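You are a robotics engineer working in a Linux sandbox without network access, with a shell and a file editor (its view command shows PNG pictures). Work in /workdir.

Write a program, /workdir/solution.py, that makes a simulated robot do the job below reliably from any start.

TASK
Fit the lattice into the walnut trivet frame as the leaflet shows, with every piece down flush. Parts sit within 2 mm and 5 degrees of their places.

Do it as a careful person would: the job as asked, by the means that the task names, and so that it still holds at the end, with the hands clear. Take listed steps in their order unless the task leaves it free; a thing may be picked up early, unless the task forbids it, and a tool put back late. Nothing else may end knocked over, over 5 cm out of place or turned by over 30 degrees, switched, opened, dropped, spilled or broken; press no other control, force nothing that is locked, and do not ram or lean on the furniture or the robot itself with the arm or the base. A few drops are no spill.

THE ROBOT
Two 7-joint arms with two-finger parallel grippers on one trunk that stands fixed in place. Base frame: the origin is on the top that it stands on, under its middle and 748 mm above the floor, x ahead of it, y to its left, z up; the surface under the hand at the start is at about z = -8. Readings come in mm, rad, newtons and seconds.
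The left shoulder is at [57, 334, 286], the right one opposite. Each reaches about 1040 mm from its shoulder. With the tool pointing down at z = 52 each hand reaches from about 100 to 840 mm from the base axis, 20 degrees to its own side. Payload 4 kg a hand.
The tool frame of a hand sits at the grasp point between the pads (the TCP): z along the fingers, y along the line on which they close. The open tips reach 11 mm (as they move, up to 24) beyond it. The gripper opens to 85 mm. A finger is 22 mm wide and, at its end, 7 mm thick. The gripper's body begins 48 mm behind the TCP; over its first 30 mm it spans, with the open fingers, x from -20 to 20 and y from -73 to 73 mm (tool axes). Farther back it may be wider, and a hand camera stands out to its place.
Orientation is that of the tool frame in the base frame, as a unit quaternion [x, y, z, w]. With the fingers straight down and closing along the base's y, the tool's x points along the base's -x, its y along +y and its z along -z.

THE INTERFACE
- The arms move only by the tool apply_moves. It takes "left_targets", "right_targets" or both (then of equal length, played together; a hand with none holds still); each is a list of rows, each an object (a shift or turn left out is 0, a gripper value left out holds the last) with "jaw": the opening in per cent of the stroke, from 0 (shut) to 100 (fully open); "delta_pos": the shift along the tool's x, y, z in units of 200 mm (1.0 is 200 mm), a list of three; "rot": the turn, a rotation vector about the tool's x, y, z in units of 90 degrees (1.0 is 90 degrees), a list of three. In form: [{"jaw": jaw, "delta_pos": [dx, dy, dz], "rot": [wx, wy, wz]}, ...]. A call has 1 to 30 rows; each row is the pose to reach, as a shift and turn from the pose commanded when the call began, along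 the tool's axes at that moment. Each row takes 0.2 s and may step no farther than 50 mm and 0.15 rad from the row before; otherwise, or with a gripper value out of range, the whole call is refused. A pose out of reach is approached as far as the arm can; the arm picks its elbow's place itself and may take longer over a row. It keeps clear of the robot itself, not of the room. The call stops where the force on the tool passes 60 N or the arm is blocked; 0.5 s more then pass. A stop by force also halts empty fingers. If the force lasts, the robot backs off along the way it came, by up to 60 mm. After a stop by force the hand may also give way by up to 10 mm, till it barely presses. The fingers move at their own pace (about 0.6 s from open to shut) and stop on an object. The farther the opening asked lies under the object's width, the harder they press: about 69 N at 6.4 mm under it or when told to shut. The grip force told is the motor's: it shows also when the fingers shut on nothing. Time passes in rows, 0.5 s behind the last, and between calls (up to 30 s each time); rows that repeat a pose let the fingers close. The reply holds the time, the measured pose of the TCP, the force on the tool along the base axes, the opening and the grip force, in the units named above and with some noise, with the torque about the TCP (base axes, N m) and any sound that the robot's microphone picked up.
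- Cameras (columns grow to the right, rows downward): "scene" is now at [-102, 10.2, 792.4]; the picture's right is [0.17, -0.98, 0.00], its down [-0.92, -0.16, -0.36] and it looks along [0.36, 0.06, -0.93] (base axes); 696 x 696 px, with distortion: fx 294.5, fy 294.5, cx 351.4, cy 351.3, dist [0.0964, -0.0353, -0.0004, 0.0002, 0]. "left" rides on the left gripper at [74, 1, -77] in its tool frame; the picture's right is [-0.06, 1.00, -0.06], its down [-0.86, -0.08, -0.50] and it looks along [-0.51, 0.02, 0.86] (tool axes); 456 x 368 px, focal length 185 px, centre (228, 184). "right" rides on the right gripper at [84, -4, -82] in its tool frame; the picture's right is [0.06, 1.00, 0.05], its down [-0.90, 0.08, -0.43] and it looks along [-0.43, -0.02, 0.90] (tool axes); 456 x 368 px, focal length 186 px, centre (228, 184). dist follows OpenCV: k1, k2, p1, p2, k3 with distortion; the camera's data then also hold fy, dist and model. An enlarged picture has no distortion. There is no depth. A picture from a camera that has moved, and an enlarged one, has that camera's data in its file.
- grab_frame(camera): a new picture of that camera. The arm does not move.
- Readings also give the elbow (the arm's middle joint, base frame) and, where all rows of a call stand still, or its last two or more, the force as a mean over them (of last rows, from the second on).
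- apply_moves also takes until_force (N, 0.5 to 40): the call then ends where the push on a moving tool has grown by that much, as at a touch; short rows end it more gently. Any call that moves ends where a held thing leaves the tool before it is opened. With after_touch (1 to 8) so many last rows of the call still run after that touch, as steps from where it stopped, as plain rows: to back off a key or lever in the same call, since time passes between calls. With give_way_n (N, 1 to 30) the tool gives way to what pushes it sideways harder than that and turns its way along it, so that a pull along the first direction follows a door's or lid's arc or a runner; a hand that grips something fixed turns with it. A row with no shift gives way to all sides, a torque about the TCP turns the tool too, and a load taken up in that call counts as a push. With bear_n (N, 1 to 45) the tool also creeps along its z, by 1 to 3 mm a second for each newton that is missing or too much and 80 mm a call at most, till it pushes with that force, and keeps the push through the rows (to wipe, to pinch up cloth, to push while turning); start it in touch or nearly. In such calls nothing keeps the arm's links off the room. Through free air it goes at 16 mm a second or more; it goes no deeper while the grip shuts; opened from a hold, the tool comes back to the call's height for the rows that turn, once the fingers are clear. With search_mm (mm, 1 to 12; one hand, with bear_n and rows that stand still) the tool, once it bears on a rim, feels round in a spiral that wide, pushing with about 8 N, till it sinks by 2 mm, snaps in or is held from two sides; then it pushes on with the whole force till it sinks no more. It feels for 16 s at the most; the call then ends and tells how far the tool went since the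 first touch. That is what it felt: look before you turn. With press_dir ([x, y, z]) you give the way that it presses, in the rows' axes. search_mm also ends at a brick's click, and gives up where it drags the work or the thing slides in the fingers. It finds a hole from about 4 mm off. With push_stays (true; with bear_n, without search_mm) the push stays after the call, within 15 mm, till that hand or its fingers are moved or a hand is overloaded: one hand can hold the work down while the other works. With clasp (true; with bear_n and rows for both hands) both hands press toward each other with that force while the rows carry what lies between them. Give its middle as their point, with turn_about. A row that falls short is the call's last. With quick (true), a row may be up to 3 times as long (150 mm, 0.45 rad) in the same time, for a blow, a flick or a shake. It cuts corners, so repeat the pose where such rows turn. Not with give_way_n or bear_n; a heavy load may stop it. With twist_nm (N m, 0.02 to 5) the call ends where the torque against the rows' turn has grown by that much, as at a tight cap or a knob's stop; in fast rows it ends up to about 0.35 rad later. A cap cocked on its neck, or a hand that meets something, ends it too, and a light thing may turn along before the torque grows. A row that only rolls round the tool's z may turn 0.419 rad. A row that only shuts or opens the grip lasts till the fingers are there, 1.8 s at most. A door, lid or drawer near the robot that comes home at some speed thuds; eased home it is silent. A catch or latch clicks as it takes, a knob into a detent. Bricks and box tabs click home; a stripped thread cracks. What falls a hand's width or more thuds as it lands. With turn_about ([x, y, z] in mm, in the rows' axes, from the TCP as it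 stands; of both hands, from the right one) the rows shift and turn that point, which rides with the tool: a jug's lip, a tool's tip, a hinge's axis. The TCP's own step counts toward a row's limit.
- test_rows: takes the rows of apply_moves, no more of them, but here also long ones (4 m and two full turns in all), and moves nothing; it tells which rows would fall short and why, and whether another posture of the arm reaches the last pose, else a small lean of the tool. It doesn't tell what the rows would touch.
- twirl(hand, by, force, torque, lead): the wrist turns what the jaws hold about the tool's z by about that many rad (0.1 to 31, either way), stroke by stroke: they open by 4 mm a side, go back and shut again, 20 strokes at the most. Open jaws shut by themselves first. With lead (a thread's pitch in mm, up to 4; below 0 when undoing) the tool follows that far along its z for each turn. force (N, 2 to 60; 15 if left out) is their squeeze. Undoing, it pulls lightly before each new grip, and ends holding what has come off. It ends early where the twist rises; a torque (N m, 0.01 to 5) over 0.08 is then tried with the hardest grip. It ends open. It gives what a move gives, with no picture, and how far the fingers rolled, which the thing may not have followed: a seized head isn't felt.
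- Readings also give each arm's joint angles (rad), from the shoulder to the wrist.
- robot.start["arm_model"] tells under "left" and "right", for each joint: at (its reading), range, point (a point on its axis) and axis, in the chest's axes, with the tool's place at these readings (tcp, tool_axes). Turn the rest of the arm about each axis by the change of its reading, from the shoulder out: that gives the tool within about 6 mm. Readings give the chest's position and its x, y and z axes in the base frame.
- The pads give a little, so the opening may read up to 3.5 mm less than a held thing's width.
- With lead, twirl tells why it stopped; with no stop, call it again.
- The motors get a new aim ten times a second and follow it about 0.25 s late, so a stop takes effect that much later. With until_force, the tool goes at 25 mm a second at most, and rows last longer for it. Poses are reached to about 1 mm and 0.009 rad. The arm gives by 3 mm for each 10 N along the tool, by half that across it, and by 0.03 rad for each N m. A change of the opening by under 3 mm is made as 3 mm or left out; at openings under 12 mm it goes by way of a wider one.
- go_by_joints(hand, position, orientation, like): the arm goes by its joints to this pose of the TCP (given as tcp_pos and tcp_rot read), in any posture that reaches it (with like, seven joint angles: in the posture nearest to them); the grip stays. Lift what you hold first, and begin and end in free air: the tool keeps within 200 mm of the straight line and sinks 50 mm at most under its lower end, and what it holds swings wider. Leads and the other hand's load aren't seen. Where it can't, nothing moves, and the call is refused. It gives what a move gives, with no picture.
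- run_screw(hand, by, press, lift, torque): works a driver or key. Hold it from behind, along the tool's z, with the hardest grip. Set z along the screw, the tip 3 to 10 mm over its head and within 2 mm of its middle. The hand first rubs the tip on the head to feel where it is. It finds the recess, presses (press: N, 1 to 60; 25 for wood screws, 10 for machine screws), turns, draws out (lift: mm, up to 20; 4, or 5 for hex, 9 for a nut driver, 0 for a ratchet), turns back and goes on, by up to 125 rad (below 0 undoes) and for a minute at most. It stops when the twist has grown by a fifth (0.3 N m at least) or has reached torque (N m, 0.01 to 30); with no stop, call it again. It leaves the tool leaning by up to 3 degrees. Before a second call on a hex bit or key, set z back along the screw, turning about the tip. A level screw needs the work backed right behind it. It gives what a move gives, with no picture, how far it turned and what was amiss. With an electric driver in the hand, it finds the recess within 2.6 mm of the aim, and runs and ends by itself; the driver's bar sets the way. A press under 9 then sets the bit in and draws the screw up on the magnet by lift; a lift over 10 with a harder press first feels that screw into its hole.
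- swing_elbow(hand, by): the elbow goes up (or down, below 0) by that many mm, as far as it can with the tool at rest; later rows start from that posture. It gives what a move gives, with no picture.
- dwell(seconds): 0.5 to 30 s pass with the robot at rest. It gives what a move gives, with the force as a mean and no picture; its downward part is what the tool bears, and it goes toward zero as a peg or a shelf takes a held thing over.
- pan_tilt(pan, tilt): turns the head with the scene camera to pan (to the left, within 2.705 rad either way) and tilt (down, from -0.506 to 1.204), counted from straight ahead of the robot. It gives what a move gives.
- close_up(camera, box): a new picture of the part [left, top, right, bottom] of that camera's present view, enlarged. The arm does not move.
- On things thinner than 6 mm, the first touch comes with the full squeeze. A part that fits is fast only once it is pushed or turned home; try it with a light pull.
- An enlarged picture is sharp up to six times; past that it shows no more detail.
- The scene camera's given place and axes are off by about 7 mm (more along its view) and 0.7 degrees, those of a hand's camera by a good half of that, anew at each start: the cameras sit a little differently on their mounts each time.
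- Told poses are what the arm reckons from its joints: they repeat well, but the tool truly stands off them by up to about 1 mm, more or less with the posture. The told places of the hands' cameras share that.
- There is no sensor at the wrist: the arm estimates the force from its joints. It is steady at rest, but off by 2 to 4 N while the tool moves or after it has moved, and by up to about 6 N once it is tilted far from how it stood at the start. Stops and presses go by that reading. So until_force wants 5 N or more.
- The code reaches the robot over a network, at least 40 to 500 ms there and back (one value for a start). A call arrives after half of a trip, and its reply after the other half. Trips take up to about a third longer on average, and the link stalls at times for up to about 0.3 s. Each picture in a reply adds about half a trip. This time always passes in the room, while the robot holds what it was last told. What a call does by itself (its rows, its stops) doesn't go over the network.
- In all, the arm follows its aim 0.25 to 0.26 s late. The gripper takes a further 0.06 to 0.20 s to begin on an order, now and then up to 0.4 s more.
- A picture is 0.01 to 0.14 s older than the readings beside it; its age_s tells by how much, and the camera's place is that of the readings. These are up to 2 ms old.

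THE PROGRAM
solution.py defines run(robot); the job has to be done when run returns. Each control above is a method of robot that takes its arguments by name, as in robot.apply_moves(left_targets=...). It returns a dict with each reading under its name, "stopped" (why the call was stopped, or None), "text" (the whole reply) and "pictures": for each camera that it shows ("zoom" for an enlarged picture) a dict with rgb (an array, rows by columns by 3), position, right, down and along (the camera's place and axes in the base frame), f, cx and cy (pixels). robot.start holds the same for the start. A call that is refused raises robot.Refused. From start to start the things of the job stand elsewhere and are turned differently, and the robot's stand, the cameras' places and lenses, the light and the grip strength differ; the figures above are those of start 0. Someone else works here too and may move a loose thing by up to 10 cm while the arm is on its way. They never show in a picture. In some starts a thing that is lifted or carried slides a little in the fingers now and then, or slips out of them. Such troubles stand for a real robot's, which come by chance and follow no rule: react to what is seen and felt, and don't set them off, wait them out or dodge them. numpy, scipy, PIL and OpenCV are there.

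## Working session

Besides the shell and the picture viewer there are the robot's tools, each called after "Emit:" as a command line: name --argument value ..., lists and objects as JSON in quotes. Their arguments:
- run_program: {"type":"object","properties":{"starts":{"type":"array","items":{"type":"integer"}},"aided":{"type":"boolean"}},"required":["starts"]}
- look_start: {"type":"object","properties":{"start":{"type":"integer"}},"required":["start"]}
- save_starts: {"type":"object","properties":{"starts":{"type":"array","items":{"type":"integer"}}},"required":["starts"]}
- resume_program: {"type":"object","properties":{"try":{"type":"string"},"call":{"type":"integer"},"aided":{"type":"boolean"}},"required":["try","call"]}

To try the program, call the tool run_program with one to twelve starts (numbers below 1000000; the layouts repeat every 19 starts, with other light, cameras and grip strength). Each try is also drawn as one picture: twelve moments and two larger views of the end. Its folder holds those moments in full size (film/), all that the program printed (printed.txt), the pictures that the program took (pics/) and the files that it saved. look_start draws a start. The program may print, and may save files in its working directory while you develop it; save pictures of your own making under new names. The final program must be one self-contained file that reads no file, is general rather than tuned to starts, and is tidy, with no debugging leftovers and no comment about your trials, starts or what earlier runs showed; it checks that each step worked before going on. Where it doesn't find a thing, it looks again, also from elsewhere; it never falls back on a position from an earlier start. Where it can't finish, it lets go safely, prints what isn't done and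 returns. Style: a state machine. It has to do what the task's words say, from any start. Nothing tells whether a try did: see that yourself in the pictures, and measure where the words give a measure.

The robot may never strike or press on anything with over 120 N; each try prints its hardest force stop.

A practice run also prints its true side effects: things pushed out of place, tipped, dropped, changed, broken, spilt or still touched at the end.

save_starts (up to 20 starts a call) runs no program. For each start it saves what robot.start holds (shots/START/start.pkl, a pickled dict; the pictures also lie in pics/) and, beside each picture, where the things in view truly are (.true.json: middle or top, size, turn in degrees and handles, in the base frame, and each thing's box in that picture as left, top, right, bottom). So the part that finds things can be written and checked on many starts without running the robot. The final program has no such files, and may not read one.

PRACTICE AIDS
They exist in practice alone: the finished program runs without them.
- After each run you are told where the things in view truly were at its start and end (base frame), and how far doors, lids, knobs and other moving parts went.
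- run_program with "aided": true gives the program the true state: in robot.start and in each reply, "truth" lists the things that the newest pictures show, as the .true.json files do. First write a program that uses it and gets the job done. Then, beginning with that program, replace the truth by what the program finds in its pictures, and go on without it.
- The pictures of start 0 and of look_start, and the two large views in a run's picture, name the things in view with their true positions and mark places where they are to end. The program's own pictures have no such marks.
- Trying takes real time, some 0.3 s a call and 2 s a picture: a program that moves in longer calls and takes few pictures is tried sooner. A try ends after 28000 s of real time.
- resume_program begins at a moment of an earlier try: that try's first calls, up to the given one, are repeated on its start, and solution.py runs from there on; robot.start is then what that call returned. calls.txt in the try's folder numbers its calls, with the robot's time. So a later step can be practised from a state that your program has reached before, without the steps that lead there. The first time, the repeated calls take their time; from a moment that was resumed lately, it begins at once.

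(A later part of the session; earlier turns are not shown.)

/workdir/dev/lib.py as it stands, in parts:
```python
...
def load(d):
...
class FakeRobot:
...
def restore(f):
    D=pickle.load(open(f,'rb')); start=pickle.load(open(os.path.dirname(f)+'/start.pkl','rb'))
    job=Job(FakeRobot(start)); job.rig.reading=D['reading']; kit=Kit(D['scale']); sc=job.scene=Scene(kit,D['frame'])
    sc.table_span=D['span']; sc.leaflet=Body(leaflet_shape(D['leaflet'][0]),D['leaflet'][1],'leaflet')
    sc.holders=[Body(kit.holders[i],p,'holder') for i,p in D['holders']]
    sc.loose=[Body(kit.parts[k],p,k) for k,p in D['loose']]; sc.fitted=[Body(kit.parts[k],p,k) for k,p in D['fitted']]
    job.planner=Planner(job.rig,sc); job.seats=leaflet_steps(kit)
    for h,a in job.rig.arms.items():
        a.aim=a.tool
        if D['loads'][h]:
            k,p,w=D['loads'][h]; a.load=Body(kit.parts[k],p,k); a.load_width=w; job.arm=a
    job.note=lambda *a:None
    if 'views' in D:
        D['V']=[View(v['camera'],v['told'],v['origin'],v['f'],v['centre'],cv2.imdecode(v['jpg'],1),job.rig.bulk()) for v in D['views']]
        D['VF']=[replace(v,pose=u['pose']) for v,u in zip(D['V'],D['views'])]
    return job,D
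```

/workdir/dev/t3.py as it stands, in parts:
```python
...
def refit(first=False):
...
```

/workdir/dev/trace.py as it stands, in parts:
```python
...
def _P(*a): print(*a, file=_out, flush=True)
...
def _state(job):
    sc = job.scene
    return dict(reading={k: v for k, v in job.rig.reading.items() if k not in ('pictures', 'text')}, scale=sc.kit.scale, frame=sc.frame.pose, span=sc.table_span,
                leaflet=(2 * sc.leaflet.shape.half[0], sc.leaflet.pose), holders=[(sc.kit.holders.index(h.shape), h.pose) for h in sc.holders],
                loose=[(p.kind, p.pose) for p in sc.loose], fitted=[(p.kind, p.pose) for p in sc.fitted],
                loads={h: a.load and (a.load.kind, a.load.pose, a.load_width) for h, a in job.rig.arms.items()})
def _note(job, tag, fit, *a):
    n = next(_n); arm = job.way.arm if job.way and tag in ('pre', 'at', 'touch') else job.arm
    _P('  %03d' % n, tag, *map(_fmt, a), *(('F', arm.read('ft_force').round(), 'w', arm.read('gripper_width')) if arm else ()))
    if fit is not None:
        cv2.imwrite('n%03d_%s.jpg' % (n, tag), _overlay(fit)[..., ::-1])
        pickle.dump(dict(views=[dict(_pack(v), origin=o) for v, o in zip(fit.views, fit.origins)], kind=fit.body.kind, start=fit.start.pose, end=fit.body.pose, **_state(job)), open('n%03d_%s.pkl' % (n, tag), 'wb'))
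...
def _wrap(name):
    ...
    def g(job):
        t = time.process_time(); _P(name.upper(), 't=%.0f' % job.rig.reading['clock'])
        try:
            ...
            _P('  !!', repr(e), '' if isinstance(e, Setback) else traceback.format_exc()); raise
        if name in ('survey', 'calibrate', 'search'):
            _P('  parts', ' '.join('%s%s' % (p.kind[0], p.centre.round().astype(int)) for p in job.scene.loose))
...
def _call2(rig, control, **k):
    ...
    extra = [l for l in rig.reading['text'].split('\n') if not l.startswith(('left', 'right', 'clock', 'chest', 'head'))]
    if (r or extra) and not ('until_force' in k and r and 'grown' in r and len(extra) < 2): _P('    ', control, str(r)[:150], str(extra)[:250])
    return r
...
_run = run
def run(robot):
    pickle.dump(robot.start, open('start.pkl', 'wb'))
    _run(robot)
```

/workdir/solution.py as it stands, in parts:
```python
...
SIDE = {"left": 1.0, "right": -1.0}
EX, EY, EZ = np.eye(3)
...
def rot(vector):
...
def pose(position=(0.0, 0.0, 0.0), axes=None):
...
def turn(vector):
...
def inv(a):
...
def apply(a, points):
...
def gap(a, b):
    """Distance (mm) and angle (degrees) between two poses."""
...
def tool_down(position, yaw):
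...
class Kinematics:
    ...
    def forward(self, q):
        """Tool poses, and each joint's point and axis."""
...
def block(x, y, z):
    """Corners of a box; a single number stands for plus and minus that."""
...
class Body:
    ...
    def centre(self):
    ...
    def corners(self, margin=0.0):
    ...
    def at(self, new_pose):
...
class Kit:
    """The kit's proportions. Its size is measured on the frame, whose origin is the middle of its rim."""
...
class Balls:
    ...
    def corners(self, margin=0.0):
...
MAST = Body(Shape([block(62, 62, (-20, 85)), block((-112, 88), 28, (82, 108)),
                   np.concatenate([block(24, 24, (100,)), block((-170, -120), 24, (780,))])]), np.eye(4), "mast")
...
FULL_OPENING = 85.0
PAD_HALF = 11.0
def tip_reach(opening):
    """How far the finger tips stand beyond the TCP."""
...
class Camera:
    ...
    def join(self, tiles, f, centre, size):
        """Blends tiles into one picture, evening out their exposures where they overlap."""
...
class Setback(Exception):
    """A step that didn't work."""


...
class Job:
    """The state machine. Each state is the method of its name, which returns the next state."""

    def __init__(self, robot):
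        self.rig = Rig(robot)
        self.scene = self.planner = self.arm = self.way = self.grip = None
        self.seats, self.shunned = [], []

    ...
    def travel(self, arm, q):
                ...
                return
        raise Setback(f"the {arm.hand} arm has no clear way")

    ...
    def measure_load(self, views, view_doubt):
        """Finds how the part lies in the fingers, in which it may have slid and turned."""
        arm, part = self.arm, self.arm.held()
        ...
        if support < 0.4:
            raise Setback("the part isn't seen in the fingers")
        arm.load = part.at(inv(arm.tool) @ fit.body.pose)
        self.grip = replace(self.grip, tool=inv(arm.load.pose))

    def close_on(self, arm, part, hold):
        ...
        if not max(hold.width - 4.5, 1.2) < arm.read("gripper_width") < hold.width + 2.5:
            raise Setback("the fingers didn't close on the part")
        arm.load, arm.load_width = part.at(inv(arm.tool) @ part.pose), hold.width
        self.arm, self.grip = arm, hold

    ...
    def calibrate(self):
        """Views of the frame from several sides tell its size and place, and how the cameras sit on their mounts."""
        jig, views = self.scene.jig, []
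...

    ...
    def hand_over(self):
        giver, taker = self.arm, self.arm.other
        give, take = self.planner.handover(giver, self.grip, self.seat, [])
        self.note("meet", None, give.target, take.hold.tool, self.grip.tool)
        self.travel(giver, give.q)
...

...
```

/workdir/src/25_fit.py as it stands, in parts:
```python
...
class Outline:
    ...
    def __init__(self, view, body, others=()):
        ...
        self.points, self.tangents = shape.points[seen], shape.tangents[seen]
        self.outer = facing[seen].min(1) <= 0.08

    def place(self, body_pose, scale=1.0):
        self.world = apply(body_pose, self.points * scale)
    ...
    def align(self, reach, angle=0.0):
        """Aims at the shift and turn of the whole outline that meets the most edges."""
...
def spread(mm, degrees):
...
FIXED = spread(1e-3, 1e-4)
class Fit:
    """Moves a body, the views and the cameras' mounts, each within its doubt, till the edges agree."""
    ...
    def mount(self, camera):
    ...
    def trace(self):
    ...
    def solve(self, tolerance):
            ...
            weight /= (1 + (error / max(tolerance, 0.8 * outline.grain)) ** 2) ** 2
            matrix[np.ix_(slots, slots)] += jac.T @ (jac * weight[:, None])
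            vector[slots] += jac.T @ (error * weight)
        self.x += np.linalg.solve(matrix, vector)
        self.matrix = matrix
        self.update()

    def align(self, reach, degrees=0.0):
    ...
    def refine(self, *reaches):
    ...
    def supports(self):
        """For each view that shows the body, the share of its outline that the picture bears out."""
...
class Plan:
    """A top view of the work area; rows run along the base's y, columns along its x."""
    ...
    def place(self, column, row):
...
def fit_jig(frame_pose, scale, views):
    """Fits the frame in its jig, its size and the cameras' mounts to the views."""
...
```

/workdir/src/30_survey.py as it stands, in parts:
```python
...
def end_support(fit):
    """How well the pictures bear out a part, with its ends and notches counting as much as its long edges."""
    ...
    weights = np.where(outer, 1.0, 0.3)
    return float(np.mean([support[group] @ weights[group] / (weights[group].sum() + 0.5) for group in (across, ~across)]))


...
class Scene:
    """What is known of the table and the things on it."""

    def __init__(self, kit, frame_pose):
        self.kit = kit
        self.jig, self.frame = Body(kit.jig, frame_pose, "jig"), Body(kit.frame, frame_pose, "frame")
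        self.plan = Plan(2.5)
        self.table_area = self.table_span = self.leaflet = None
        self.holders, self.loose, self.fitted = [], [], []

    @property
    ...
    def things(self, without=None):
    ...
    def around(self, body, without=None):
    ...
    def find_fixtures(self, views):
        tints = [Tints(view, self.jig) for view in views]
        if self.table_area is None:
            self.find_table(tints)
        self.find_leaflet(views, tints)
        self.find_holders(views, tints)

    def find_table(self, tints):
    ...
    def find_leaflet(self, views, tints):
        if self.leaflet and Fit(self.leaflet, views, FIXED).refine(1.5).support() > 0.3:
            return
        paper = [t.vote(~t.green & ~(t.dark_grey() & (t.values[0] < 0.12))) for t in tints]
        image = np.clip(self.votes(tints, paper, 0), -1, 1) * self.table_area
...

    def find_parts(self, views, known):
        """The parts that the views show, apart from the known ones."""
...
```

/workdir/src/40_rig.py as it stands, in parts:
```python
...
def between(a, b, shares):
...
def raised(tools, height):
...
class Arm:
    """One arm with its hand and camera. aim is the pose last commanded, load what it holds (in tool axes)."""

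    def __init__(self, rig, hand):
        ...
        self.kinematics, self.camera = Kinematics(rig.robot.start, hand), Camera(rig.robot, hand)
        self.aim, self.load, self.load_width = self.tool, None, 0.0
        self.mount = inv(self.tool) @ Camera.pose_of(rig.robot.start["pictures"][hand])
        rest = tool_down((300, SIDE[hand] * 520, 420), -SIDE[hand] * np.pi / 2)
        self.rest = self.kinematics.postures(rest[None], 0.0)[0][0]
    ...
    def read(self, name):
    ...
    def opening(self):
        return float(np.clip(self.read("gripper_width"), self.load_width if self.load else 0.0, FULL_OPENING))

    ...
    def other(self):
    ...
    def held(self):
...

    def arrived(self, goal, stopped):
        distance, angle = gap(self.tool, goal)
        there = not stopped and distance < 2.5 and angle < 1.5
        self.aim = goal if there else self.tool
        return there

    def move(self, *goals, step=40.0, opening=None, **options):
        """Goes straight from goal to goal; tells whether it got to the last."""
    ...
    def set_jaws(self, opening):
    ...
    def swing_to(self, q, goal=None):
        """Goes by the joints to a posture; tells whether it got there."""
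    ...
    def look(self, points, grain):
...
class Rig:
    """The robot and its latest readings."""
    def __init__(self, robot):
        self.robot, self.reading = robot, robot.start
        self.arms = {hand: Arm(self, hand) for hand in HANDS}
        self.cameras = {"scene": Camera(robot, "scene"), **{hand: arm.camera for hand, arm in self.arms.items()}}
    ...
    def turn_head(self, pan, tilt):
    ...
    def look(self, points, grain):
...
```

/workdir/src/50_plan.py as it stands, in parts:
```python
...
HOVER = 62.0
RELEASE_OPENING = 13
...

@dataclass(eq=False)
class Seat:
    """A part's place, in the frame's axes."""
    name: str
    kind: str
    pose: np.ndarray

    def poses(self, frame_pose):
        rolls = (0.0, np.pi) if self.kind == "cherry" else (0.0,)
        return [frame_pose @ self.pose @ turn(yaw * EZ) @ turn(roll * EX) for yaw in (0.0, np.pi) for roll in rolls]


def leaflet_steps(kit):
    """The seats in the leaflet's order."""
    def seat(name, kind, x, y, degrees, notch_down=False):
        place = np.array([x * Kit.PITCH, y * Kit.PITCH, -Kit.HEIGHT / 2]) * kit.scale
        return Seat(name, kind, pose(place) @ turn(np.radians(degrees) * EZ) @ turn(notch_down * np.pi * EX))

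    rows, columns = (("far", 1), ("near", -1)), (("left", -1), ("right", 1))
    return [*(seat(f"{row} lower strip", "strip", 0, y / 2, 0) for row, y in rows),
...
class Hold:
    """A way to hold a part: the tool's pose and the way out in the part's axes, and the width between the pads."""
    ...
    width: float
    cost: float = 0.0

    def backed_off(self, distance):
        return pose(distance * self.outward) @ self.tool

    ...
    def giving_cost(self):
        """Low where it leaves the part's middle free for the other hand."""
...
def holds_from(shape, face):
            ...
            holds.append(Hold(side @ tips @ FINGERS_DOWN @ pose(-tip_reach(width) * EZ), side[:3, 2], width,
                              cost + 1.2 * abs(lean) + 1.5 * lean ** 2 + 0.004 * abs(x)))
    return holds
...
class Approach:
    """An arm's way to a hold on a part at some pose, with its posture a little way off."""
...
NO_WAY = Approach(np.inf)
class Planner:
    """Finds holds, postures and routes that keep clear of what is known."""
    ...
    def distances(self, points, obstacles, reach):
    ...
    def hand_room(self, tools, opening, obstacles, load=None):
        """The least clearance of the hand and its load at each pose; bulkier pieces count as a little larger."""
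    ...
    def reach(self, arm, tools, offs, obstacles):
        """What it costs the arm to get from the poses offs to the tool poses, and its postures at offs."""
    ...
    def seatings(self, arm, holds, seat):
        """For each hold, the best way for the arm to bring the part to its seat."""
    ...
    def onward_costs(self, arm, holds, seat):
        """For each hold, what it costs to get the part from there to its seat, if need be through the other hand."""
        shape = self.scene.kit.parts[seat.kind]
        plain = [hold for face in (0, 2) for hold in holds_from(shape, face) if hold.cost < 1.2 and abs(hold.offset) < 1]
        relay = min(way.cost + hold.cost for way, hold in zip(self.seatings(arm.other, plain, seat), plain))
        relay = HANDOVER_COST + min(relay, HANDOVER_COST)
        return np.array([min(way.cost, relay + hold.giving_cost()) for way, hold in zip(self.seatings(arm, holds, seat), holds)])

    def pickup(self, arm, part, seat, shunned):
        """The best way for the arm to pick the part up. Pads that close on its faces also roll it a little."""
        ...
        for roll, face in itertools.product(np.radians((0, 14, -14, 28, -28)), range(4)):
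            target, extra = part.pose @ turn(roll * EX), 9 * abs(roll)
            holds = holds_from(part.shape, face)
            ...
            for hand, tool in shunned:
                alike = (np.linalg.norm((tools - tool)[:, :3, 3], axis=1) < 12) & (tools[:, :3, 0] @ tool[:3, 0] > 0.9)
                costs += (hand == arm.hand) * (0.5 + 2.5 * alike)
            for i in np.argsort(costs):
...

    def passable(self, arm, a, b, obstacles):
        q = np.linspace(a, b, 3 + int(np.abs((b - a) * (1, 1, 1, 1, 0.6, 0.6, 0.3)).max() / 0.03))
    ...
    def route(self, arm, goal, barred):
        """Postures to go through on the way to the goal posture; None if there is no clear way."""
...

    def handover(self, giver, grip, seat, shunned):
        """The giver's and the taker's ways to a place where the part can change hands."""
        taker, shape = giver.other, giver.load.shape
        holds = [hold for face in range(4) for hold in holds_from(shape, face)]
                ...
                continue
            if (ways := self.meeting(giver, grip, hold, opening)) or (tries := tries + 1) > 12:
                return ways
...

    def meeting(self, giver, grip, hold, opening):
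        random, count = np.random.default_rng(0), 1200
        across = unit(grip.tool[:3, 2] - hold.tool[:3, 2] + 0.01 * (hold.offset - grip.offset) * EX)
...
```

```bash
cd /workdir && python3 - <<'E'
s=open('src/25_fit.py').read()
s=s.replace('''        self.outer = facing[seen].min(1) <= 0.08
''','''        self.outer = facing[seen].min(1) <= 0.08
        self.outward = shape.normals[seen].sum(1) * self.outer[:, None]
''')
s=s.replace('''            matrix[np.ix_(slots, slots)] += jac.T @ (jac * weight[:, None])
            vector[slots] += jac.T @ (error * weight)
''','''            # A light thing looks a little wider on a dark ground; such widening must not count as nearness.
            swell = np.sign((slope @ self.body.pose[:3, :3] * outline.outward).sum(1))
            swell = np.c_[swell, swell * outline.points[:, 0] / self.body.shape.half[0]]
            pull = jac - swell @ np.linalg.solve(swell.T * weight @ swell + 4 * np.eye(2), swell.T * weight @ jac)
            matrix[np.ix_(slots, slots)] += pull.T * weight @ jac
            vector[slots] += pull.T * weight @ error
''')
s=s.replace("        self.matrix = matrix\n","")
open('src/25_fit.py','w').write(s)

p=open('src/50_plan.py').read()
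a,b=p.index('@dataclass(eq=False)\nclass Seat'),p.index('@dataclass(eq=False)\nclass Hold')
seat=p[a:b]; p=p[:a]+p[b:]
seat=seat.replace('''    """A part's place, in the frame's axes."""''','''    """A part's place in the frame's axes, and the part once it is known to be down in it."""''').replace('''    pose: np.ndarray
''','''    pose: np.ndarray
    part: Body = None
''').replace('''for roll in rolls]
''','''for roll in rolls]

    def nearest(self, frame_pose, part_pose):
        return min(self.poses(frame_pose), key=lambda option: gap(option, part_pose)[1])

    def has_entered(self, frame_pose, part):
        target = self.nearest(frame_pose, part.pose)
        along, across, up = np.abs(apply(inv(target), part.centre))
        return part.kind == self.kind and gap(target, part.pose)[1] < 14 and along < 3 and across < 2.5 and up < 15
''')
open('src/16_seats.py','w').write('# ---------------------------------------------------------------- what the leaflet shows\n\n'+seat.strip()+'\n')
p=p.replace('''        return np.array([min(way.cost, relay + hold.giving_cost()) for way, hold in zip(self.seatings(arm, holds, seat), holds)])
''','''        upside_down = [seat.kind != "cherry" and hold.outward @ seat.pose[2, :3] < -0.5 for hold in holds]
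        return np.minimum([way.cost for way in self.seatings(arm, holds, seat)],
                          [relay + hold.giving_cost() + 5 * wrong for hold, wrong in zip(holds, upside_down)])
''')
p=p.replace('''        shape = self.scene.kit.parts[seat.kind]
        plain''','''        if seat is None:
            return np.array([0.02 * abs(hold.offset) for hold in holds])
        shape = self.scene.kit.parts[seat.kind]
        plain''')
p=p.replace('''                alike = (np.linalg.norm((tools - tool)[:, :3, 3], axis=1) < 12) & (tools[:, :3, 0] @ tool[:3, 0] > 0.9)
                costs += (hand == arm.hand) * (0.5 + 2.5 * alike)''','''                apart = np.linalg.norm((tools - tool)[:, :3, 3], axis=1)
                alike = (apart < 12) & (tools[:, :3, 0] @ tool[:3, 0] > 0.9)
                costs += (hand == arm.hand) * (0.7 * (apart < 100) + 2.5 * alike)''')
p=p.replace('''    def passable(self, arm, a, b, obstacles):''','''    def fingertip(self, arm, points, without=None):
        """The best way to set the shut finger tips on each of the points in turn; its target is the first tool pose."""
        facing = np.arctan2(-arm.tool[1, 0], -arm.tool[0, 0])
        options = list(itertools.product(facing + np.arange(8) * np.pi / 4, (0.0, 0.25, -0.25, 0.55, -0.55)))
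        tools = np.array([[tool_down(point, yaw) @ turn(lean * EY) @ pose((PAD_HALF * np.sign(lean), 0, -tip_reach(0)))
                           for yaw, lean in options] for point in points])
        obstacles = self.obstacles(arm, arm.other.rest, without)
        costs = np.array([4 * abs(lean) for _, lean in options])
        for stage in tools[::-1]:
            cost, postures = self.reach(arm, stage, raised(stage, 30.0), obstacles)
            costs += np.where(self.hand_room(raised(stage, 2.0), 0, [*obstacles, arm.column]) > 1, cost, np.inf)
        best = costs.argmin()
        return Approach(costs[best], arm, None, tools[0, best], postures[best])

    def drag(self, part, seat):
        """A way to draw a hemmed-in part, with a finger tip on its top, to where it can be picked up; and the shift."""
        arms, (length, _, _) = self.rig.arms.values(), part.shape.half
        obstacles = [*self.scene.things(part), MAST, *(arm.column for arm in arms)]
        outline = apply(part.pose, part.shape.points) + 1.5 * EZ
        along = part.pose[:3, 0]
        beside = part.centre + block((-28, 0, 28), (-36, -26, -16, 16, 26, 36), (0,)) @ [along, np.cross(EZ, along), EZ]
        shifts = np.array([d * rot(angle * EZ)[0] for d in (20, 35, 60, 100) for angle in np.arange(16) * np.pi / 8])
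        rooms = self.distances(outline + np.linspace(0, shifts, 12)[:, :, None], obstacles, self.FAR).min(2)
        shifts = shifts[rooms.min(0) > min(rooms[0, 0], 1.0) - 0.4]
        merit = (self.distances(beside + shifts[:, None], obstacles, self.FAR) > 1).mean(1) - np.linalg.norm(shifts, axis=1) / 400
        top = part.centre + np.abs(part.pose[2, 1:3]) @ part.shape.half[1:] * EZ
        for shift in shifts[np.argsort(-merit)]:
            way = min(self.fingertip(arm, np.linspace(top, top + shift, 3), part) for arm in arms)
            if way and min(self.pickup(arm, part, seat, [], shift) for arm in arms):
                return replace(way, part=part), shift
        return NO_WAY, None

    def free_spot(self, arm, grip):
        """The best way to set the arm's load down on a clear part of the table."""
        random, half = np.random.default_rng(0), arm.load.shape.half
        upright = turn(np.arctan2(grip.outward[1], grip.outward[2]) * EX)
        height = self.scene.table_z + np.abs(grip.outward) @ half
        targets = np.array([pose((x, y, height)) @ turn(yaw * EZ) @ upright
                            for x, y, yaw in random.uniform((150, -520, -np.pi), (620, 520, np.pi), (600, 3))])
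        tools, obstacles = targets @ grip.tool, self.obstacles(arm)
        costs, postures = self.reach(arm, tools, raised(tools, HOVER), obstacles)
        costs += 0.05 * (half[0] + 40 - self.distances(targets[:, :3, 3], [*obstacles, arm.column], half[0] + 40))
        costs += 0.001 * (np.abs(targets[:, 1, 3]) + np.linalg.norm((tools - arm.tool)[:, :3, 3], axis=1))
        for i in np.argsort(costs)[:80]:
            if self.hand_room(tools[i][None], grip.width + 10, [*obstacles, arm.column], arm.load)[0] > 4:
                return Approach(costs[i], arm, grip, targets[i], postures[i])
        return NO_WAY

    def passable(self, arm, a, b, obstacles):''')
p=p.replace("def pickup(self, arm, part, seat, shunned):","def pickup(self, arm, part, seat, shunned, shift=(0, 0, 0)):").replace("target, extra = part.pose @ turn(roll * EX)","target, extra = pose(shift) @ part.pose @ turn(roll * EX)")
p=p.replace('''    cost: float = 0.0

    def backed_off''','''    cost: float = 0.0
    to_ground: bool = False

    def backed_off''').replace("0.004 * abs(x)))","0.004 * abs(x), depth > 2 * top - 1))")
open('src/50_plan.py','w').write(p)

s=open('src/30_survey.py').read()
s=s.replace('''        self.holders, self.loose, self.fitted = [], [], []
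''','''        self.seats, self.holders, self.loose = leaflet_steps(kit), [], []

    @property
    def fitted(self):
        return [seat.part for seat in self.seats if seat.part]
''')
s=s.replace('''    def find_parts(self, views, known):''','''    def take_stock(self, views):
        """Checks the seats in their order, then finds the parts that are loose."""
        entered, due = [], True
        for seat in self.seats:
            if seat.part or due:
                start = seat.part or Body(self.kit.parts[seat.kind], self.frame.pose @ seat.pose, seat.kind)
                others = [part for part in {self.frame, *self.fitted, *entered} if part is not start]
                fit = Fit(start, views, spread((1, 1, 3), (1, 3, 1)), others).refine(2.5, 1.5, 1.0)
                due = fit.support() > (0.45 if seat.part else 0.65)
                if not due or gap(start.pose, fit.body.pose)[0] > 2.0:
                    seat.part = None
                entered += [seat.part or fit.body] * due
        self.loose = [part for part in entered if part not in self.fitted] + self.find_parts(views, entered)

    def lacks_parts(self):
        wanted = collections.Counter(seat.kind for seat in self.seats if not seat.part)
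        return bool(wanted - collections.Counter(part.kind for part in self.loose))

    def strays(self):
        """The loose parts that lie in the way of the lattice."""
        inner = (Kit.INNER + 8) * self.kit.scale
        return [part for part in self.loose if not any(seat.has_entered(self.frame.pose, part) for seat in self.seats)
                and np.abs(apply(inv(self.frame.pose) @ part.pose, part.shape.points)[:, :2]).max(1).min() < inner]

    def find_parts(self, views, known):''')
s=s.replace('''    return float(np.mean([support[group] @ weights[group] / (weights[group].sum() + 0.5) for group in (across, ~across)]))''','''    ends, sides = (support[group] @ weights[group] / (weights[group].sum() + 0.3) for group in (across, ~across))
    return float(np.sqrt(ends * sides))''')
open('src/30_survey.py','w').write(s)

s=open('src/40_rig.py').read()
s=s.replace("rest = tool_down((300, SIDE[hand] * 520, 420), -SIDE[hand] * np.pi / 2)","rest = tool_down((420, SIDE[hand] * 520, 420), np.pi) @ turn(-SIDE[hand] * 0.42 * EX)")
s=s.replace('''    def arrived(self, goal, stopped):
        distance, angle = gap(self.tool, goal)
        there = not stopped and distance < 2.5 and angle < 1.5
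        self.aim = goal if there else self.tool
        return there
''','''    def grips(self, width):
        return max(width - 4.0, 1.5) < self.read("gripper_width") < width + 2.5

    def arrived(self, goal, stopped):
        distance, angle = gap(self.tool, goal)
        there = not stopped and distance < 2.5 and angle < 1.5
        way = (goal - self.aim)[:3, 3]
        short = between(self.aim, goal, [(self.tool - self.aim)[:3, 3] @ way / max(way @ way, 1.0)])[0]
        self.aim = goal if there else short if max(gap(short, self.tool)) < 1.5 else self.tool
        return there
''')
open('src/40_rig.py','w').write(s)
E
cat > src/60_job.py <<'E'
# ---------------------------------------------------------------- the job

class Setback(Exception):
    """A step that didn't work."""


def require(condition, trouble):
    if not condition:
        raise Setback(trouble)


State = enum.Enum("State", "FIND_FRAME CALIBRATE SURVEY CHOOSE DRAG PICK INSPECT HAND_OVER INSERT PRESS "
                           "PUT_DOWN RECOVER FINISH DONE")

TABLE_TOP = block((-90, 350, 790), (-750, 0, 750), (0,))
STEPS_PER_SEAT = 70


class Job:
    """The state machine. Each state is the method of its name, which returns the next state."""

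    def __init__(self, robot):
        self.rig, self.troubles = Rig(robot), (Setback, robot.Refused, cv2.error, ValueError)
        self.arms = list(self.rig.arms.values())
        self.arm = self.arms[0]
        self.scene = self.planner = self.way = self.grip = self.shift = None
        self.failed_picks, self.failed_handovers, self.unconfirmed, self.jammed = [], [], [], []
        self.setbacks_with_load, self.surveyed = 0, False

    def run(self):
        state, steps, most_fitted = State.FIND_FRAME, 0, 0
        while state is not State.DONE:
            try:
                state = getattr(self, state.name.lower())()
            except self.troubles as trouble:
                print(f"{state.name}: {trouble}")
                state = State.RECOVER
            fitted = len(self.scene.fitted) if self.scene else 0
            steps, most_fitted = 0 if fitted > most_fitted else steps + 1, max(fitted, most_fitted)
            if steps == STEPS_PER_SEAT and state is not State.DONE:
                state = State.FINISH

    # ------------------------------------------------------------ shared steps

    @property
    def seat(self):
        return next((seat for seat in self.scene.seats if not seat.part), None)

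    def seat_for(self, part):
        """The next seat, if the part is to go straight there."""
        return self.seat if part.kind == self.seat.kind and self.scene.strays() in ([], [part]) else None

    def travel(self, arm, q):
        barred = []
        while len(barred) < 4 and (route := self.planner.route(arm, q, barred)):
            for via in route:
                start, there = arm.q, arm.swing_to(via)
                self.check_load(arm)
                if not there:
                    barred.append((start, via))
                    break
            else:
                return
        raise Setback(f"the {arm.hand} arm has no clear way")

    def park(self, arm):
        if np.abs(arm.q - arm.rest).max() > 0.3 or gap(arm.tool, arm.kinematics.forward(arm.rest)[0][0])[0] > 10:
            self.travel(arm, arm.rest)
        if not arm.load and arm.opening < FULL_OPENING - 5:
            arm.set_jaws(FULL_OPENING)

    def overview(self):
        return [eye.look(TABLE_TOP, 0.65) for eye in (self.rig, *self.arms)]

    def views_from(self, arm, tools, points, grain):
        """A view from the first of the tool poses that is within reach and clear, if there is one."""
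        obstacles = self.planner.obstacles(arm)
        costs, postures = self.planner.reach(arm, tools, tools, obstacles)
        usable = np.isfinite(costs) & (self.planner.hand_room(tools, arm.opening, [*obstacles, arm.column]) > 18)
        if not usable.any() or not self.planner.route(arm, postures[usable.argmax()], []):
            return []
        self.travel(arm, postures[usable.argmax()])
        return [arm.look(points, grain)]

    def close_views(self, arm, points):
        return [arm.look(points, 0.25), self.rig.look(points, 0.5), arm.other.look(points, 0.5)]

    def measure_frame(self, views, others):
        """Fits the frame to the first view, and the other views to the frame."""
        fit = Fit(self.scene.frame, views, spread((3, 3, 1.5), (0.3, 0.3, 1)), [*others, *self.scene.fitted],
                  [FIXED] + [spread(1.5, 0.1)] * (len(views) - 1)).align(3).refine(1.5, 1.0, 0.6)
        self.note("frame", fit, np.array(fit.supports()), inv(self.scene.frame.pose) @ fit.body.pose)
        require(fit.support() > 0.45, "the frame isn't seen where it was")
        return fit

    def measure_load(self, views, view_doubt):
        """Finds how the part lies in the fingers, in which it may have slid and turned."""
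        arm, part = self.arm, self.arm.held()
        squeezed = np.abs(arm.load.pose[1, :3]) > 0.7
        doubt = spread(np.where(squeezed, 0.7, 3), np.where(squeezed, 4, 1.0))
        tips = arm.tool @ pose((tip_reach(arm.opening) - 4) * EZ)
        slides = sorted(itertools.product((0, 4, -4, 9, -9), (0, 4), (0, 4, -4, 10, -10)), key=np.linalg.norm)
        fits = []
        for x, z, swing in slides:
            start = tips @ pose((x, 0, z), rot(swing / part.shape.half[0] * EY)) @ inv(tips) @ part.pose
            fit = Fit(part.at(start), views, doubt, view_doubt=[FIXED] + [view_doubt] * (len(views) - 1))
            fits.append((end_support(fit.refine(3, 2, 1.2, 0.8, 0.5)), fit))
            if fits[-1][0] > 0.72:
                break
        support, fit = max(fits, key=lambda item: item[0])
        self.note("load", fit, support, len(fits), inv(part.pose) @ fit.body.pose)
        require(support > 0.45, "the part isn't seen in the fingers")
        arm.load = part.at(inv(arm.tool) @ fit.body.pose)
        self.grip = replace(self.grip, tool=inv(arm.load.pose))

    def check_load(self, arm):
        require(not arm.load or arm.grips(arm.load_width), "the part slipped out of the fingers")

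    def close_on(self, way, part):
        """Shuts the fingers; tells whether they hold the part, and opens them again if not."""
        arm = way.arm
        arm.set_jaws(0)
        if not arm.grips(way.hold.width):
            arm.set_jaws(max(way.opening, arm.opening + 6))
            return False
        arm.load, arm.load_width = part.at(inv(arm.tool) @ part.pose), way.hold.width
        self.arm, self.grip = arm, replace(way.hold, tool=inv(arm.load.pose))
        return True

    def let_go(self, arm, play, distance):
        """Opens the fingers a little and draws them off the part."""
        away = pose(distance * arm.held().pose[:3, :3] @ arm.outward)
        arm.set_jaws(max(arm.load_width + play, RELEASE_OPENING))
        arm.load = None
        arm.move(away @ arm.aim, step=12)

    # ------------------------------------------------------------ states

    def find_frame(self):
        """Takes the arms out of the head's view and looks round for the frame."""
        for arm in self.arms * 2:
            if np.abs(arm.q - arm.rest).max() > 0.3:
                arm.move(raised(arm.aim, max(380 - arm.aim[2, 3], 0)))
                arm.swing_to(arm.rest)
        for pan, tilt in ((0.0, 1.1), (0.3, 0.95), (-0.3, 0.95), (0.0, 1.2)):
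            self.rig.turn_head(pan, tilt)
            view = self.rig.look(TABLE_TOP, 0.9)
            if (found := find_frame(view)) and (fit := fit_jig(*found, [view])).support() > 0.45:
                self.scene = Scene(Kit(found[1] * fit.scale), fit.body.pose, fit.views)
                self.planner = Planner(self.rig, self.scene)
                return State.CALIBRATE
        print("The frame can't be found.")
        return State.FINISH

    def calibrate(self):
        """Views of the frame from several sides tell its size and place, and how the cameras sit on their mounts."""
        jig, views = self.scene.jig, []
        for arm in self.arms:
            out = jig.centre - arm.kinematics.points[0]
            for yaw, tilt in ((-1.3, 0.0), (1.3, -0.4), (1.3, 0.5)):
                facing = tool_down(jig.centre, np.arctan2(out[1], out[0]) + np.pi + SIDE[arm.hand] * yaw)
                tools = np.array([facing @ turn(share * tilt * EY) @ pose((-30, 0, -distance))
                                  for distance in (150, 200, 260) for share in (1, 0.5)])
                views += self.views_from(arm, tools, jig.corners(15), 0.4)
            self.park(arm)
        views = [eye.look(jig.corners(30), 0.6) for eye in (self.rig, *self.arms)] + views
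        frame_pose, scale = jig.pose, self.scene.kit.scale
        for count in (3, len(views)):
            fit = fit_jig(frame_pose, scale, views[:count])
            frame_pose, scale = fit.body.pose, scale * fit.scale
        self.note("cal", fit, np.array(fit.supports()), scale, frame_pose)
        require(fit.support() > 0.55, "the cameras don't agree on the frame")
        for name in fit.cameras:
            self.rig.cameras[name].correction = self.rig.cameras[name].correction @ fit.mount(name)
        self.scene.set_frame(Kit(scale), frame_pose)
        self.rig.calibrated = True
        return State.SURVEY

    def survey(self):
        """Looks over the whole table, and from further places if parts are missing."""
        scene = self.scene
        for arm in (self.arm, self.arm.other):
            self.park(arm)
        fit = Fit(scene.jig, self.overview(), FIXED, scene.fitted, spread(0.7, 0.08)).refine(2, 1, 0.7)
        if fit.support() < 0.4:
            return State.FIND_FRAME
        views = fit.views
        scene.find_fixtures(views)
        scene.take_stock(views)
        self.note("survey", fit, np.array(fit.supports()), len(scene.loose))
        for x, y, yaw in ((420, 200, 0.0), (240, 20, -1.2), (120, 600, 1.5), (580, 430, 0.0)):
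            if scene.lacks_parts():
                for arm in self.arms:
                    side = SIDE[arm.hand]
                    tools = np.array([tool_down((x, side * y, z), np.pi + side * yaw) for z in (330, 400)])
                    views = views + self.views_from(arm, tools, block(300, 350, (0,)) + (x, side * y, 0), 0.6)
                    self.park(arm)
                scene.take_stock(views)
                self.note("more", None, len(scene.loose))
        self.surveyed = True
        return State.CHOOSE

    def choose(self):
        """Picks the part to handle next, and the way to take it."""
        scene, seat = self.scene, self.seat
        if seat is None:
            return State.FINISH if self.surveyed else State.SURVEY

        def times(poses, part):
            return sum(gap(part.pose, other)[0] < 4 for other in poses)

        scene.loose = [part for part in scene.loose if times(self.unconfirmed, part) < 3]
        for part in scene.loose:
            if seat.has_entered(scene.frame.pose, part) and not times(self.jammed, part):
                self.jammed.append(part.pose)
                scene.loose.remove(part)
                return State.PRESS
        matching = [part for part in scene.loose if part.kind == seat.kind]
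        for parts in (scene.strays(), matching):
            ways = [self.planner.pickup(arm, part, self.seat_for(part), self.failed_picks)
                    for arm in self.arms for part in parts]
            self.way = min(ways, default=NO_WAY, key=lambda way: way.cost + 0.4 * (way.arm is not self.arm)
                           + (3 * times(self.unconfirmed, way.part) if way else 0))
            if self.way and len(self.failed_picks) < 4:
                return State.PICK
            for part in parts:
                way, self.shift = self.planner.drag(part, self.seat_for(part))
                if way:
                    self.way, self.failed_picks = way, []
                    return State.DRAG
            if self.way:
                return State.PICK
        if not self.surveyed:
            return State.SURVEY
        print(f"No part for the {seat.name} can be {'reached' if matching else 'found'}.")
        return State.FINISH

    def drag(self):
        """Draws a part out from where the fingers can't get round it."""
        arm, tool, self.surveyed = self.way.arm, self.way.target, False
        self.park(arm.other)
        self.arm = arm
        arm.set_jaws(0)
        self.travel(arm, self.way.q)
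        arm.move(raised(tool, 6), until_force=6)
        arm.move(raised(tool, -4), step=1.2, until_force=6)
        self.note("drag", None, self.shift, inv(tool) @ arm.tool)
        require(abs(arm.tool[2, 3] - tool[2, 3]) < 3, "the finger tips didn't come down on the part")
        arm.move(pose(self.shift) @ arm.aim, step=4, bear_n=5)
        self.note("dragged", None, inv(tool) @ arm.tool)
        arm.move(raised(arm.aim, HOVER), step=12)
        return State.SURVEY

    def pick(self):
        """Looks at the part from just above it, then takes it."""
        way, self.surveyed = self.way, False
        arm, hold, part = way.arm, way.hold, way.part
        self.failed_picks.append((arm.hand, way.target @ hold.tool))
        self.park(arm.other)
        self.arm = arm
        arm.set_jaws(way.opening)
        self.travel(arm, way.q)
        fit = self.scene.refit(part, [arm.look(part.corners(15), 0.3), self.rig.look(part.corners(15), 0.5)])
        self.note("pre", fit, end_support(fit), inv(part.pose) @ fit.body.pose)
        if end_support(fit) < 0.45:
            self.unconfirmed.append(part.pose)
            raise Setback("the part isn't where it was")
        if gap(part.pose, fit.body.pose)[1] > 20:
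            part.pose = fit.body.pose
            return State.CHOOSE
        target = fit.body.pose @ inv(part.pose) @ way.target
        if arm.move(target @ hold.backed_off(32), step=20) and arm.move(target @ hold.backed_off(4 * hold.to_ground), until_force=7) \
                and hold.to_ground:
            arm.move(target @ hold.backed_off(-3), step=1.2, until_force=6)
            self.note("touch", None, inv(target @ hold.tool) @ arm.tool)
            arm.move(raised(arm.aim, 0.8 + tip_reach(hold.width) - tip_reach(way.opening)))
        self.note("at", None, inv(target @ hold.tool) @ arm.tool)
        require(gap(arm.tool, target @ hold.tool)[0] < 2.8, "the fingers met something on the way down")
        require(self.close_on(way, part.at(target)), "the fingers didn't close on the part")
        self.scene.loose.remove(part)
        self.setbacks_with_load, self.failed_handovers = 0, []
        arm.move(raised(arm.aim, HOVER), step=15)
        self.check_load(arm)
        return State.INSPECT

    def inspect(self):
        """Looks at the part in the fingers, and decides whether this hold will do."""
        arm = self.arm
        self.measure_load(self.close_views(arm, arm.held().corners(22)), spread(1, 0.08))
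        if not self.seat_for(arm.load):
            return State.PUT_DOWN
        self.way = self.planner.seatings(arm, [self.grip], self.seat)[0]
        return State.INSERT if self.way else State.HAND_OVER

    def hand_over(self):
        """Passes the part to the other hand, which takes it the way it has to go in."""
        giver, taker = self.arm, self.arm.other
        ways = self.planner.handover(giver, self.grip, self.seat, self.failed_handovers)
        require(ways, "the hands have no place to meet")
        give, take = ways
        self.failed_handovers.append(take.hold)
        self.note("meet", None, give.target, take.hold.tool, self.grip.tool)
        self.travel(giver, give.q)
        taker.set_jaws(take.opening)
        self.travel(taker, take.q)
        self.check_load(giver)
        self.measure_load(self.close_views(taker, giver.held().corners(22)), spread(1, 0.08))
        part = giver.held()
        if not (taker.move(part.pose @ take.hold.backed_off(40), step=20)
                and taker.move(part.pose @ take.hold.tool, until_force=7) and self.close_on(take, part)):
            taker.move(part.pose @ take.hold.backed_off(HOVER), step=15)
            self.park(taker)
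            raise Setback("the other hand didn't get hold of the part")
        self.note("both", None, giver.read("ft_force"))
        self.let_go(giver, 10, HOVER)
        self.park(giver)
        self.check_load(taker)
        return State.INSPECT

    def insert(self):
        """Measures the part against the frame just above its seat, and lowers it in."""
        arm, scene, height = self.arm, self.scene, self.scene.kit.height
        self.park(arm.other)
        self.travel(arm, self.way.q)
        arm.move(raised(self.way.target @ self.grip.tool, height + 16), step=20)
        self.check_load(arm)
        views = self.close_views(arm, np.concatenate([scene.frame.corners(8), arm.held().corners(15)]))
        fit = self.measure_frame(views, [arm.held()])
        self.measure_load(fit.views, spread(0.2, 0.01))
        tool = self.seat.nearest(fit.body.pose, self.way.target) @ self.grip.tool
        lifts = np.arange(0.0, height - 3)
        rooms = self.planner.hand_room(np.array([raised(tool, lift) for lift in lifts]), RELEASE_OPENING,
                                       [fit.body, *scene.fitted])
        goal = raised(tool, lifts[rooms < 1.2].max(initial=-0.5) + 1)
        require(arm.move(raised(tool, height + 4), step=8), "the hand didn't get over the seat")
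        for x, y in ((0, 0), (1, 0), (-1, 0), (0, 1), (0, -1)):
            aside = pose(1.3 * self.way.target[:3, :2] @ (x, y))
            if x or y:
                arm.move(aside @ raised(tool, arm.tool[2, 3] - tool[2, 3] + 2), step=2)
            there = arm.move(aside @ goal, step=2, until_force=8)
            self.note("down", None, there, inv(tool) @ goal, inv(tool) @ arm.tool)
            self.check_load(arm)
            if there or arm.tool[2, 3] - tool[2, 3] < 0.35 * height:
                break
        else:
            raise Setback("the part doesn't go into its seat")
        self.let_go(arm, 0, 34)
        return State.PRESS

    def press(self):
        """Presses the part home with the shut fingers, feels that it is flush and looks that it is in its place."""
        scene, seat, self.surveyed = self.scene, self.seat, False
        part = Body(scene.kit.parts[seat.kind], scene.frame.pose @ seat.pose, seat.kind)
        spots = (-Kit.PITCH, Kit.PITCH) if seat.kind == "strip" else (0,)
        points = apply(part.pose, np.outer(spots, EX) * scene.kit.scale) + scene.kit.height / 2 * EZ
        way = self.planner.fingertip(self.arm, points) or self.planner.fingertip(self.arm.other, points)
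        require(way, "no hand can press the part")
        arm = way.arm
        self.park(arm.other)
        self.arm = arm
        arm.set_jaws(0)
        self.travel(arm, way.q)
        heights = []
        for point in points:
            tool = pose(point - points[0]) @ way.target
            arm.move(raised(tool, 18))
            for force in (12, 30):
                arm.move(raised(tool, -force / 3), step=2, until_force=force)
                if arm.tool[2, 3] - tool[2, 3] < 0.6:
                    break
            heights.append(arm.tool[2, 3] - tool[2, 3])
            self.note("press", None, inv(tool) @ arm.tool)
            arm.move(raised(tool, 18 if len(heights) < len(points) else HOVER))
        frame = self.measure_frame([arm.look(scene.frame.corners(8), 0.35), self.rig.look(scene.frame.corners(8), 0.6)], [part])
        part = part.at(frame.body.pose @ seat.pose)
        fit = Fit(part, frame.views, spread((2, 2, 0.5), (0.5, 1, 3)), [frame.body, *scene.fitted], FIXED).refine(2, 1, 0.6)
        distance, angle = gap(part.pose, fit.body.pose)
        proud = max(heights) + scene.frame.centre[2] - frame.body.centre[2]
        self.note("seated", fit, fit.support(), proud, inv(part.pose) @ fit.body.pose)
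        require(fit.support() > 0.5 and distance < 1.8 and angle < 4, f"the {seat.name} isn't seen in its place")
        require(proud < 1.3, f"the {seat.name} stands {proud:.1f} mm proud")
        print(f"The {seat.name} is in.")
        seat.part, self.failed_picks, self.jammed = part, [], []
        return State.CHOOSE

    def put_down(self):
        """Sets the part on a clear spot of the table."""
        arm = self.arm
        way = self.planner.free_spot(arm, self.grip)
        require(way, "there is no clear spot for the part")
        self.travel(arm, way.q)
        arm.move(raised(way.target @ self.grip.tool, -3), step=3, until_force=6)
        self.let_go(arm, 8, HOVER)
        return State.SURVEY

    def recover(self):
        """Gets the hands up off the work, then goes on from what they hold."""
        if not self.rig.calibrated:
            return State.FIND_FRAME
        for arm in self.arms:
            if arm.load and not arm.grips(arm.load_width):
                arm.load = None
                arm.set_jaws(max(arm.opening + 6, RELEASE_OPENING))
            if (rise := self.scene.frame.centre[2] + 70 - arm.tool[2, 3]) > 3:
                arm.move(raised(arm.aim, rise), step=12)
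        if not self.arm.load:
            return State.SURVEY
        self.setbacks_with_load += 1
        return State.INSPECT if self.setbacks_with_load < 3 else State.PUT_DOWN

    def finish(self):
        """Lets go, takes the hands clear and tells what isn't done."""
        if self.scene is None:
            print("Not done: nothing is fitted.")
            return State.DONE
        try:
            if self.arm.load:
                self.put_down()
            for arm in (self.arm, self.arm.other):
                self.park(arm)
        except self.troubles as trouble:
            print(f"FINISH: {trouble}")
            if self.arm.load:
                self.arm.move(raised(self.arm.aim, self.scene.table_z - self.arm.aim[2, 3]), until_force=6)
                self.let_go(self.arm, 8, HOVER)
        missing = [seat.name for seat in self.scene.seats if not seat.part]
        print("Not done: " + ", ".join(missing) + "." if missing else "Done: every piece is in and down flush.")
        return State.DONE


def run(robot):
    Job(robot).run()
E
python3 - <<'E'
s=open('/workdir/src/30_survey.py').read()
s=s.replace('''    def __init__(self, kit, frame_pose):
        self.kit = kit
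        self.jig, self.frame = Body(kit.jig, frame_pose, "jig"), Body(kit.frame, frame_pose, "frame")
        self.plan = Plan(2.5)
        self.table_area = self.table_span = self.leaflet = None
        self.seats, self.holders, self.loose = leaflet_steps(kit), [], []
''','''    def __init__(self, kit, frame_pose, views):
        self.plan = Plan(2.5)
        self.table_area = self.table_span = self.leaflet = None
        self.holders, self.loose = [], []
        self.set_frame(kit, frame_pose)
        self.find_fixtures(views)

    def set_frame(self, kit, frame_pose):
        self.kit, self.seats = kit, leaflet_steps(kit)
        self.jig, self.frame = Body(kit.jig, frame_pose, "jig"), Body(kit.frame, frame_pose, "frame")
''')
s=s.replace('''        if self.table_area is None:
            self.find_table(tints)
''','''        self.find_table(tints)
''')
s=s.replace('''        if self.leaflet and Fit(self.leaflet, views, FIXED).refine(1.5).support() > 0.3:
            return
''','')
s=s.replace('''    def lacks_parts(self):''','''    def refit(self, part, views):
        """Fits a part again that should still rest where it was, with its notches on either side."""
        upright = np.abs(part.pose[2, :3])
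        doubt = spread(3 - 2 * upright, 1 + 2 * upright)
        fit = Fit(part, views, doubt, self.around(part), [FIXED, spread(1, 0.08)]).align(4, 2).refine(2, 1)
        flips = (0.0,) if part.kind == "cherry" else (0.0, np.pi)
        return max((Fit(part.at(fit.body.pose @ turn(flip * EX)), fit.views, doubt, fit.others, FIXED).refine(1, 0.6)
                    for flip in flips), key=notch_score)

    def lacks_parts(self):''')
open('/workdir/src/30_survey.py','w').write(s)

# the grip lives on the arm
s=open('/workdir/src/40_rig.py').read()
s=s.replace("aim is the pose last commanded, load what it holds (in tool axes).","aim is the pose last commanded; load (in tool axes) is held with grip.")
s=s.replace("self.aim, self.load, self.load_width = self.tool, None, 0.0","self.aim, self.load, self.grip = self.tool, None, None")
s=s.replace("self.load_width if self.load else 0.0","self.grip.width if self.load else 0.0")
s=s.replace('''    def grips(self, width):''','''    def take(self, part, hold):
        self.load = part.at(inv(self.tool) @ part.pose)
        self.grip = replace(hold, tool=inv(self.load.pose))

    def grips(self, width):''')
s=s.replace("self.robot, self.reading = robot, robot.start\n","self.robot, self.reading, self.calibrated = robot, robot.start, False\n")
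open('/workdir/src/40_rig.py','w').write(s)
s=open('/workdir/src/60_job.py').read()
s=s.replace('''        arm.load = part.at(inv(arm.tool) @ fit.body.pose)
        self.grip = replace(self.grip, tool=inv(arm.load.pose))
''','''        arm.take(fit.body, arm.grip)
''')
s=s.replace('''        arm.load, arm.load_width = part.at(inv(arm.tool) @ part.pose), way.hold.width
        self.arm, self.grip = arm, replace(way.hold, tool=inv(arm.load.pose))
''','''        arm.take(part, way.hold)
        self.arm = arm
''')
s=s.replace("arm.load_width","arm.grip.width").replace("arm.outward","arm.grip.outward").replace("self.way = self.grip = self.shift","self.way = self.shift")
s=s.replace("self.planner.handover(giver, self.grip, self.seat","self.planner.handover(giver, self.seat").replace("take.hold.tool, self.grip.tool","take.hold.tool, giver.grip.tool").replace("free_spot(arm, self.grip)","free_spot(arm)").replace("self.grip","arm.grip")
open('/workdir/src/60_job.py','w').write(s)
p=open('/workdir/src/50_plan.py').read()
p=p.replace("def handover(self, giver, grip, seat","def handover(self, giver, seat").replace("taker, shape = giver.other, giver.load.shape","taker, shape, grip = giver.other, giver.load.shape, giver.grip")
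p=p.replace("self.meeting(giver, grip, hold","self.meeting(giver, hold").replace("def meeting(self, giver, grip, hold","def meeting(self, giver, hold").replace("random, count = np.random.default_rng(0), 1200","random, count, grip = np.random.default_rng(0), 1200, giver.grip")
p=p.replace("def free_spot(self, arm, grip)","def free_spot(self, arm)").replace("random, half = np.random.default_rng(0), arm.load.shape.half","random, half, grip = np.random.default_rng(0), arm.load.shape.half, arm.grip")
open('/workdir/src/50_plan.py','w').write(p)
t=open('/workdir/dev/trace.py').read()
t=t.replace("(a.load.kind, a.load.pose, a.load_width)","(a.load.kind, a.load.pose, a.grip.width, a.grip.outward)").replace("if name in ('survey', 'calibrate', 'search')","if name == 'survey'")
t=t.replace("""    if (r or extra) and not ('until_force' in k and r and 'grown' in r and len(extra) < 2): _P('    ', control, str(r)[:150], str(extra)[:250])""","""    extra = [l for l in extra if 'as much as was asked' not in l and l.strip()]
    if extra: _P('    ', control, str(extra)[:330])""")
t=t.replace("fitted=[(p.kind, p.pose) for p in sc.fitted]","fitted=[s.part and s.part.pose for s in sc.seats]")
t=t.replace("""    _run(robot)
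""","""    _run(robot)
    r = robot.grab_frame(camera='scene')
    pickle.dump(r.get('truth'), open('end.pkl', 'wb'))
""")
open('/workdir/dev/trace.py','w').write(t)
l=open('/workdir/dev/lib.py').read()
l=l.replace("sc=job.scene=Scene(kit,D['frame'])","sc=job.scene=Scene.__new__(Scene); sc.plan=Plan(2.5); sc.set_frame(kit,D['frame'])")
l=l.replace("; sc.fitted=[Body(kit.parts[k],p,k) for k,p in D['fitted']]","\n    for s,p in zip(sc.seats,D['fitted']): s.part=None if p is None else Body(kit.parts[s.kind],p,s.kind)")
l=l.replace("k,p,w=D['loads'][h]; a.load=Body(kit.parts[k],p,k); a.load_width=w;","k,p,w,o=D['loads'][h]; a.load=Body(kit.parts[k],p,k); a.grip=Hold(inv(p),o,w);")
open('/workdir/dev/lib.py','w').write(l)
E
dev/build.sh dev/trace.py; cd dev; python3 -c "
from lib import *
S=pickle.load(open('../runs/011_start0/start.pkl','rb')); r=Rig(FakeRobot(S))
for a in r.arms.values(): T,J,_=a.kinematics.forward(a.rest); print(a.rest,T[0,:3,2],J[0,3],J[0,5],(T[0]@a.mount)[:3,3])
"; python3 -m pyflakes ../solution.py 2>/dev/null
```

```text
2012 solution.py
[-0.72  0.41  0.    1.07 -0.33  1.94  0.65] [ 0.   -0.41 -0.91] [181.04 444.11 672.33] [419.89 646.4  702.51] [493.8  551.23 491.04]
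[-0.72  0.41  0.    1.07 -0.33  1.94  0.65] [ 0.    0.41 -0.91] [ 180.97 -444.03  672.4 ] [ 419.93 -646.08  702.77] [ 503.4  -550.53  495.73]
```

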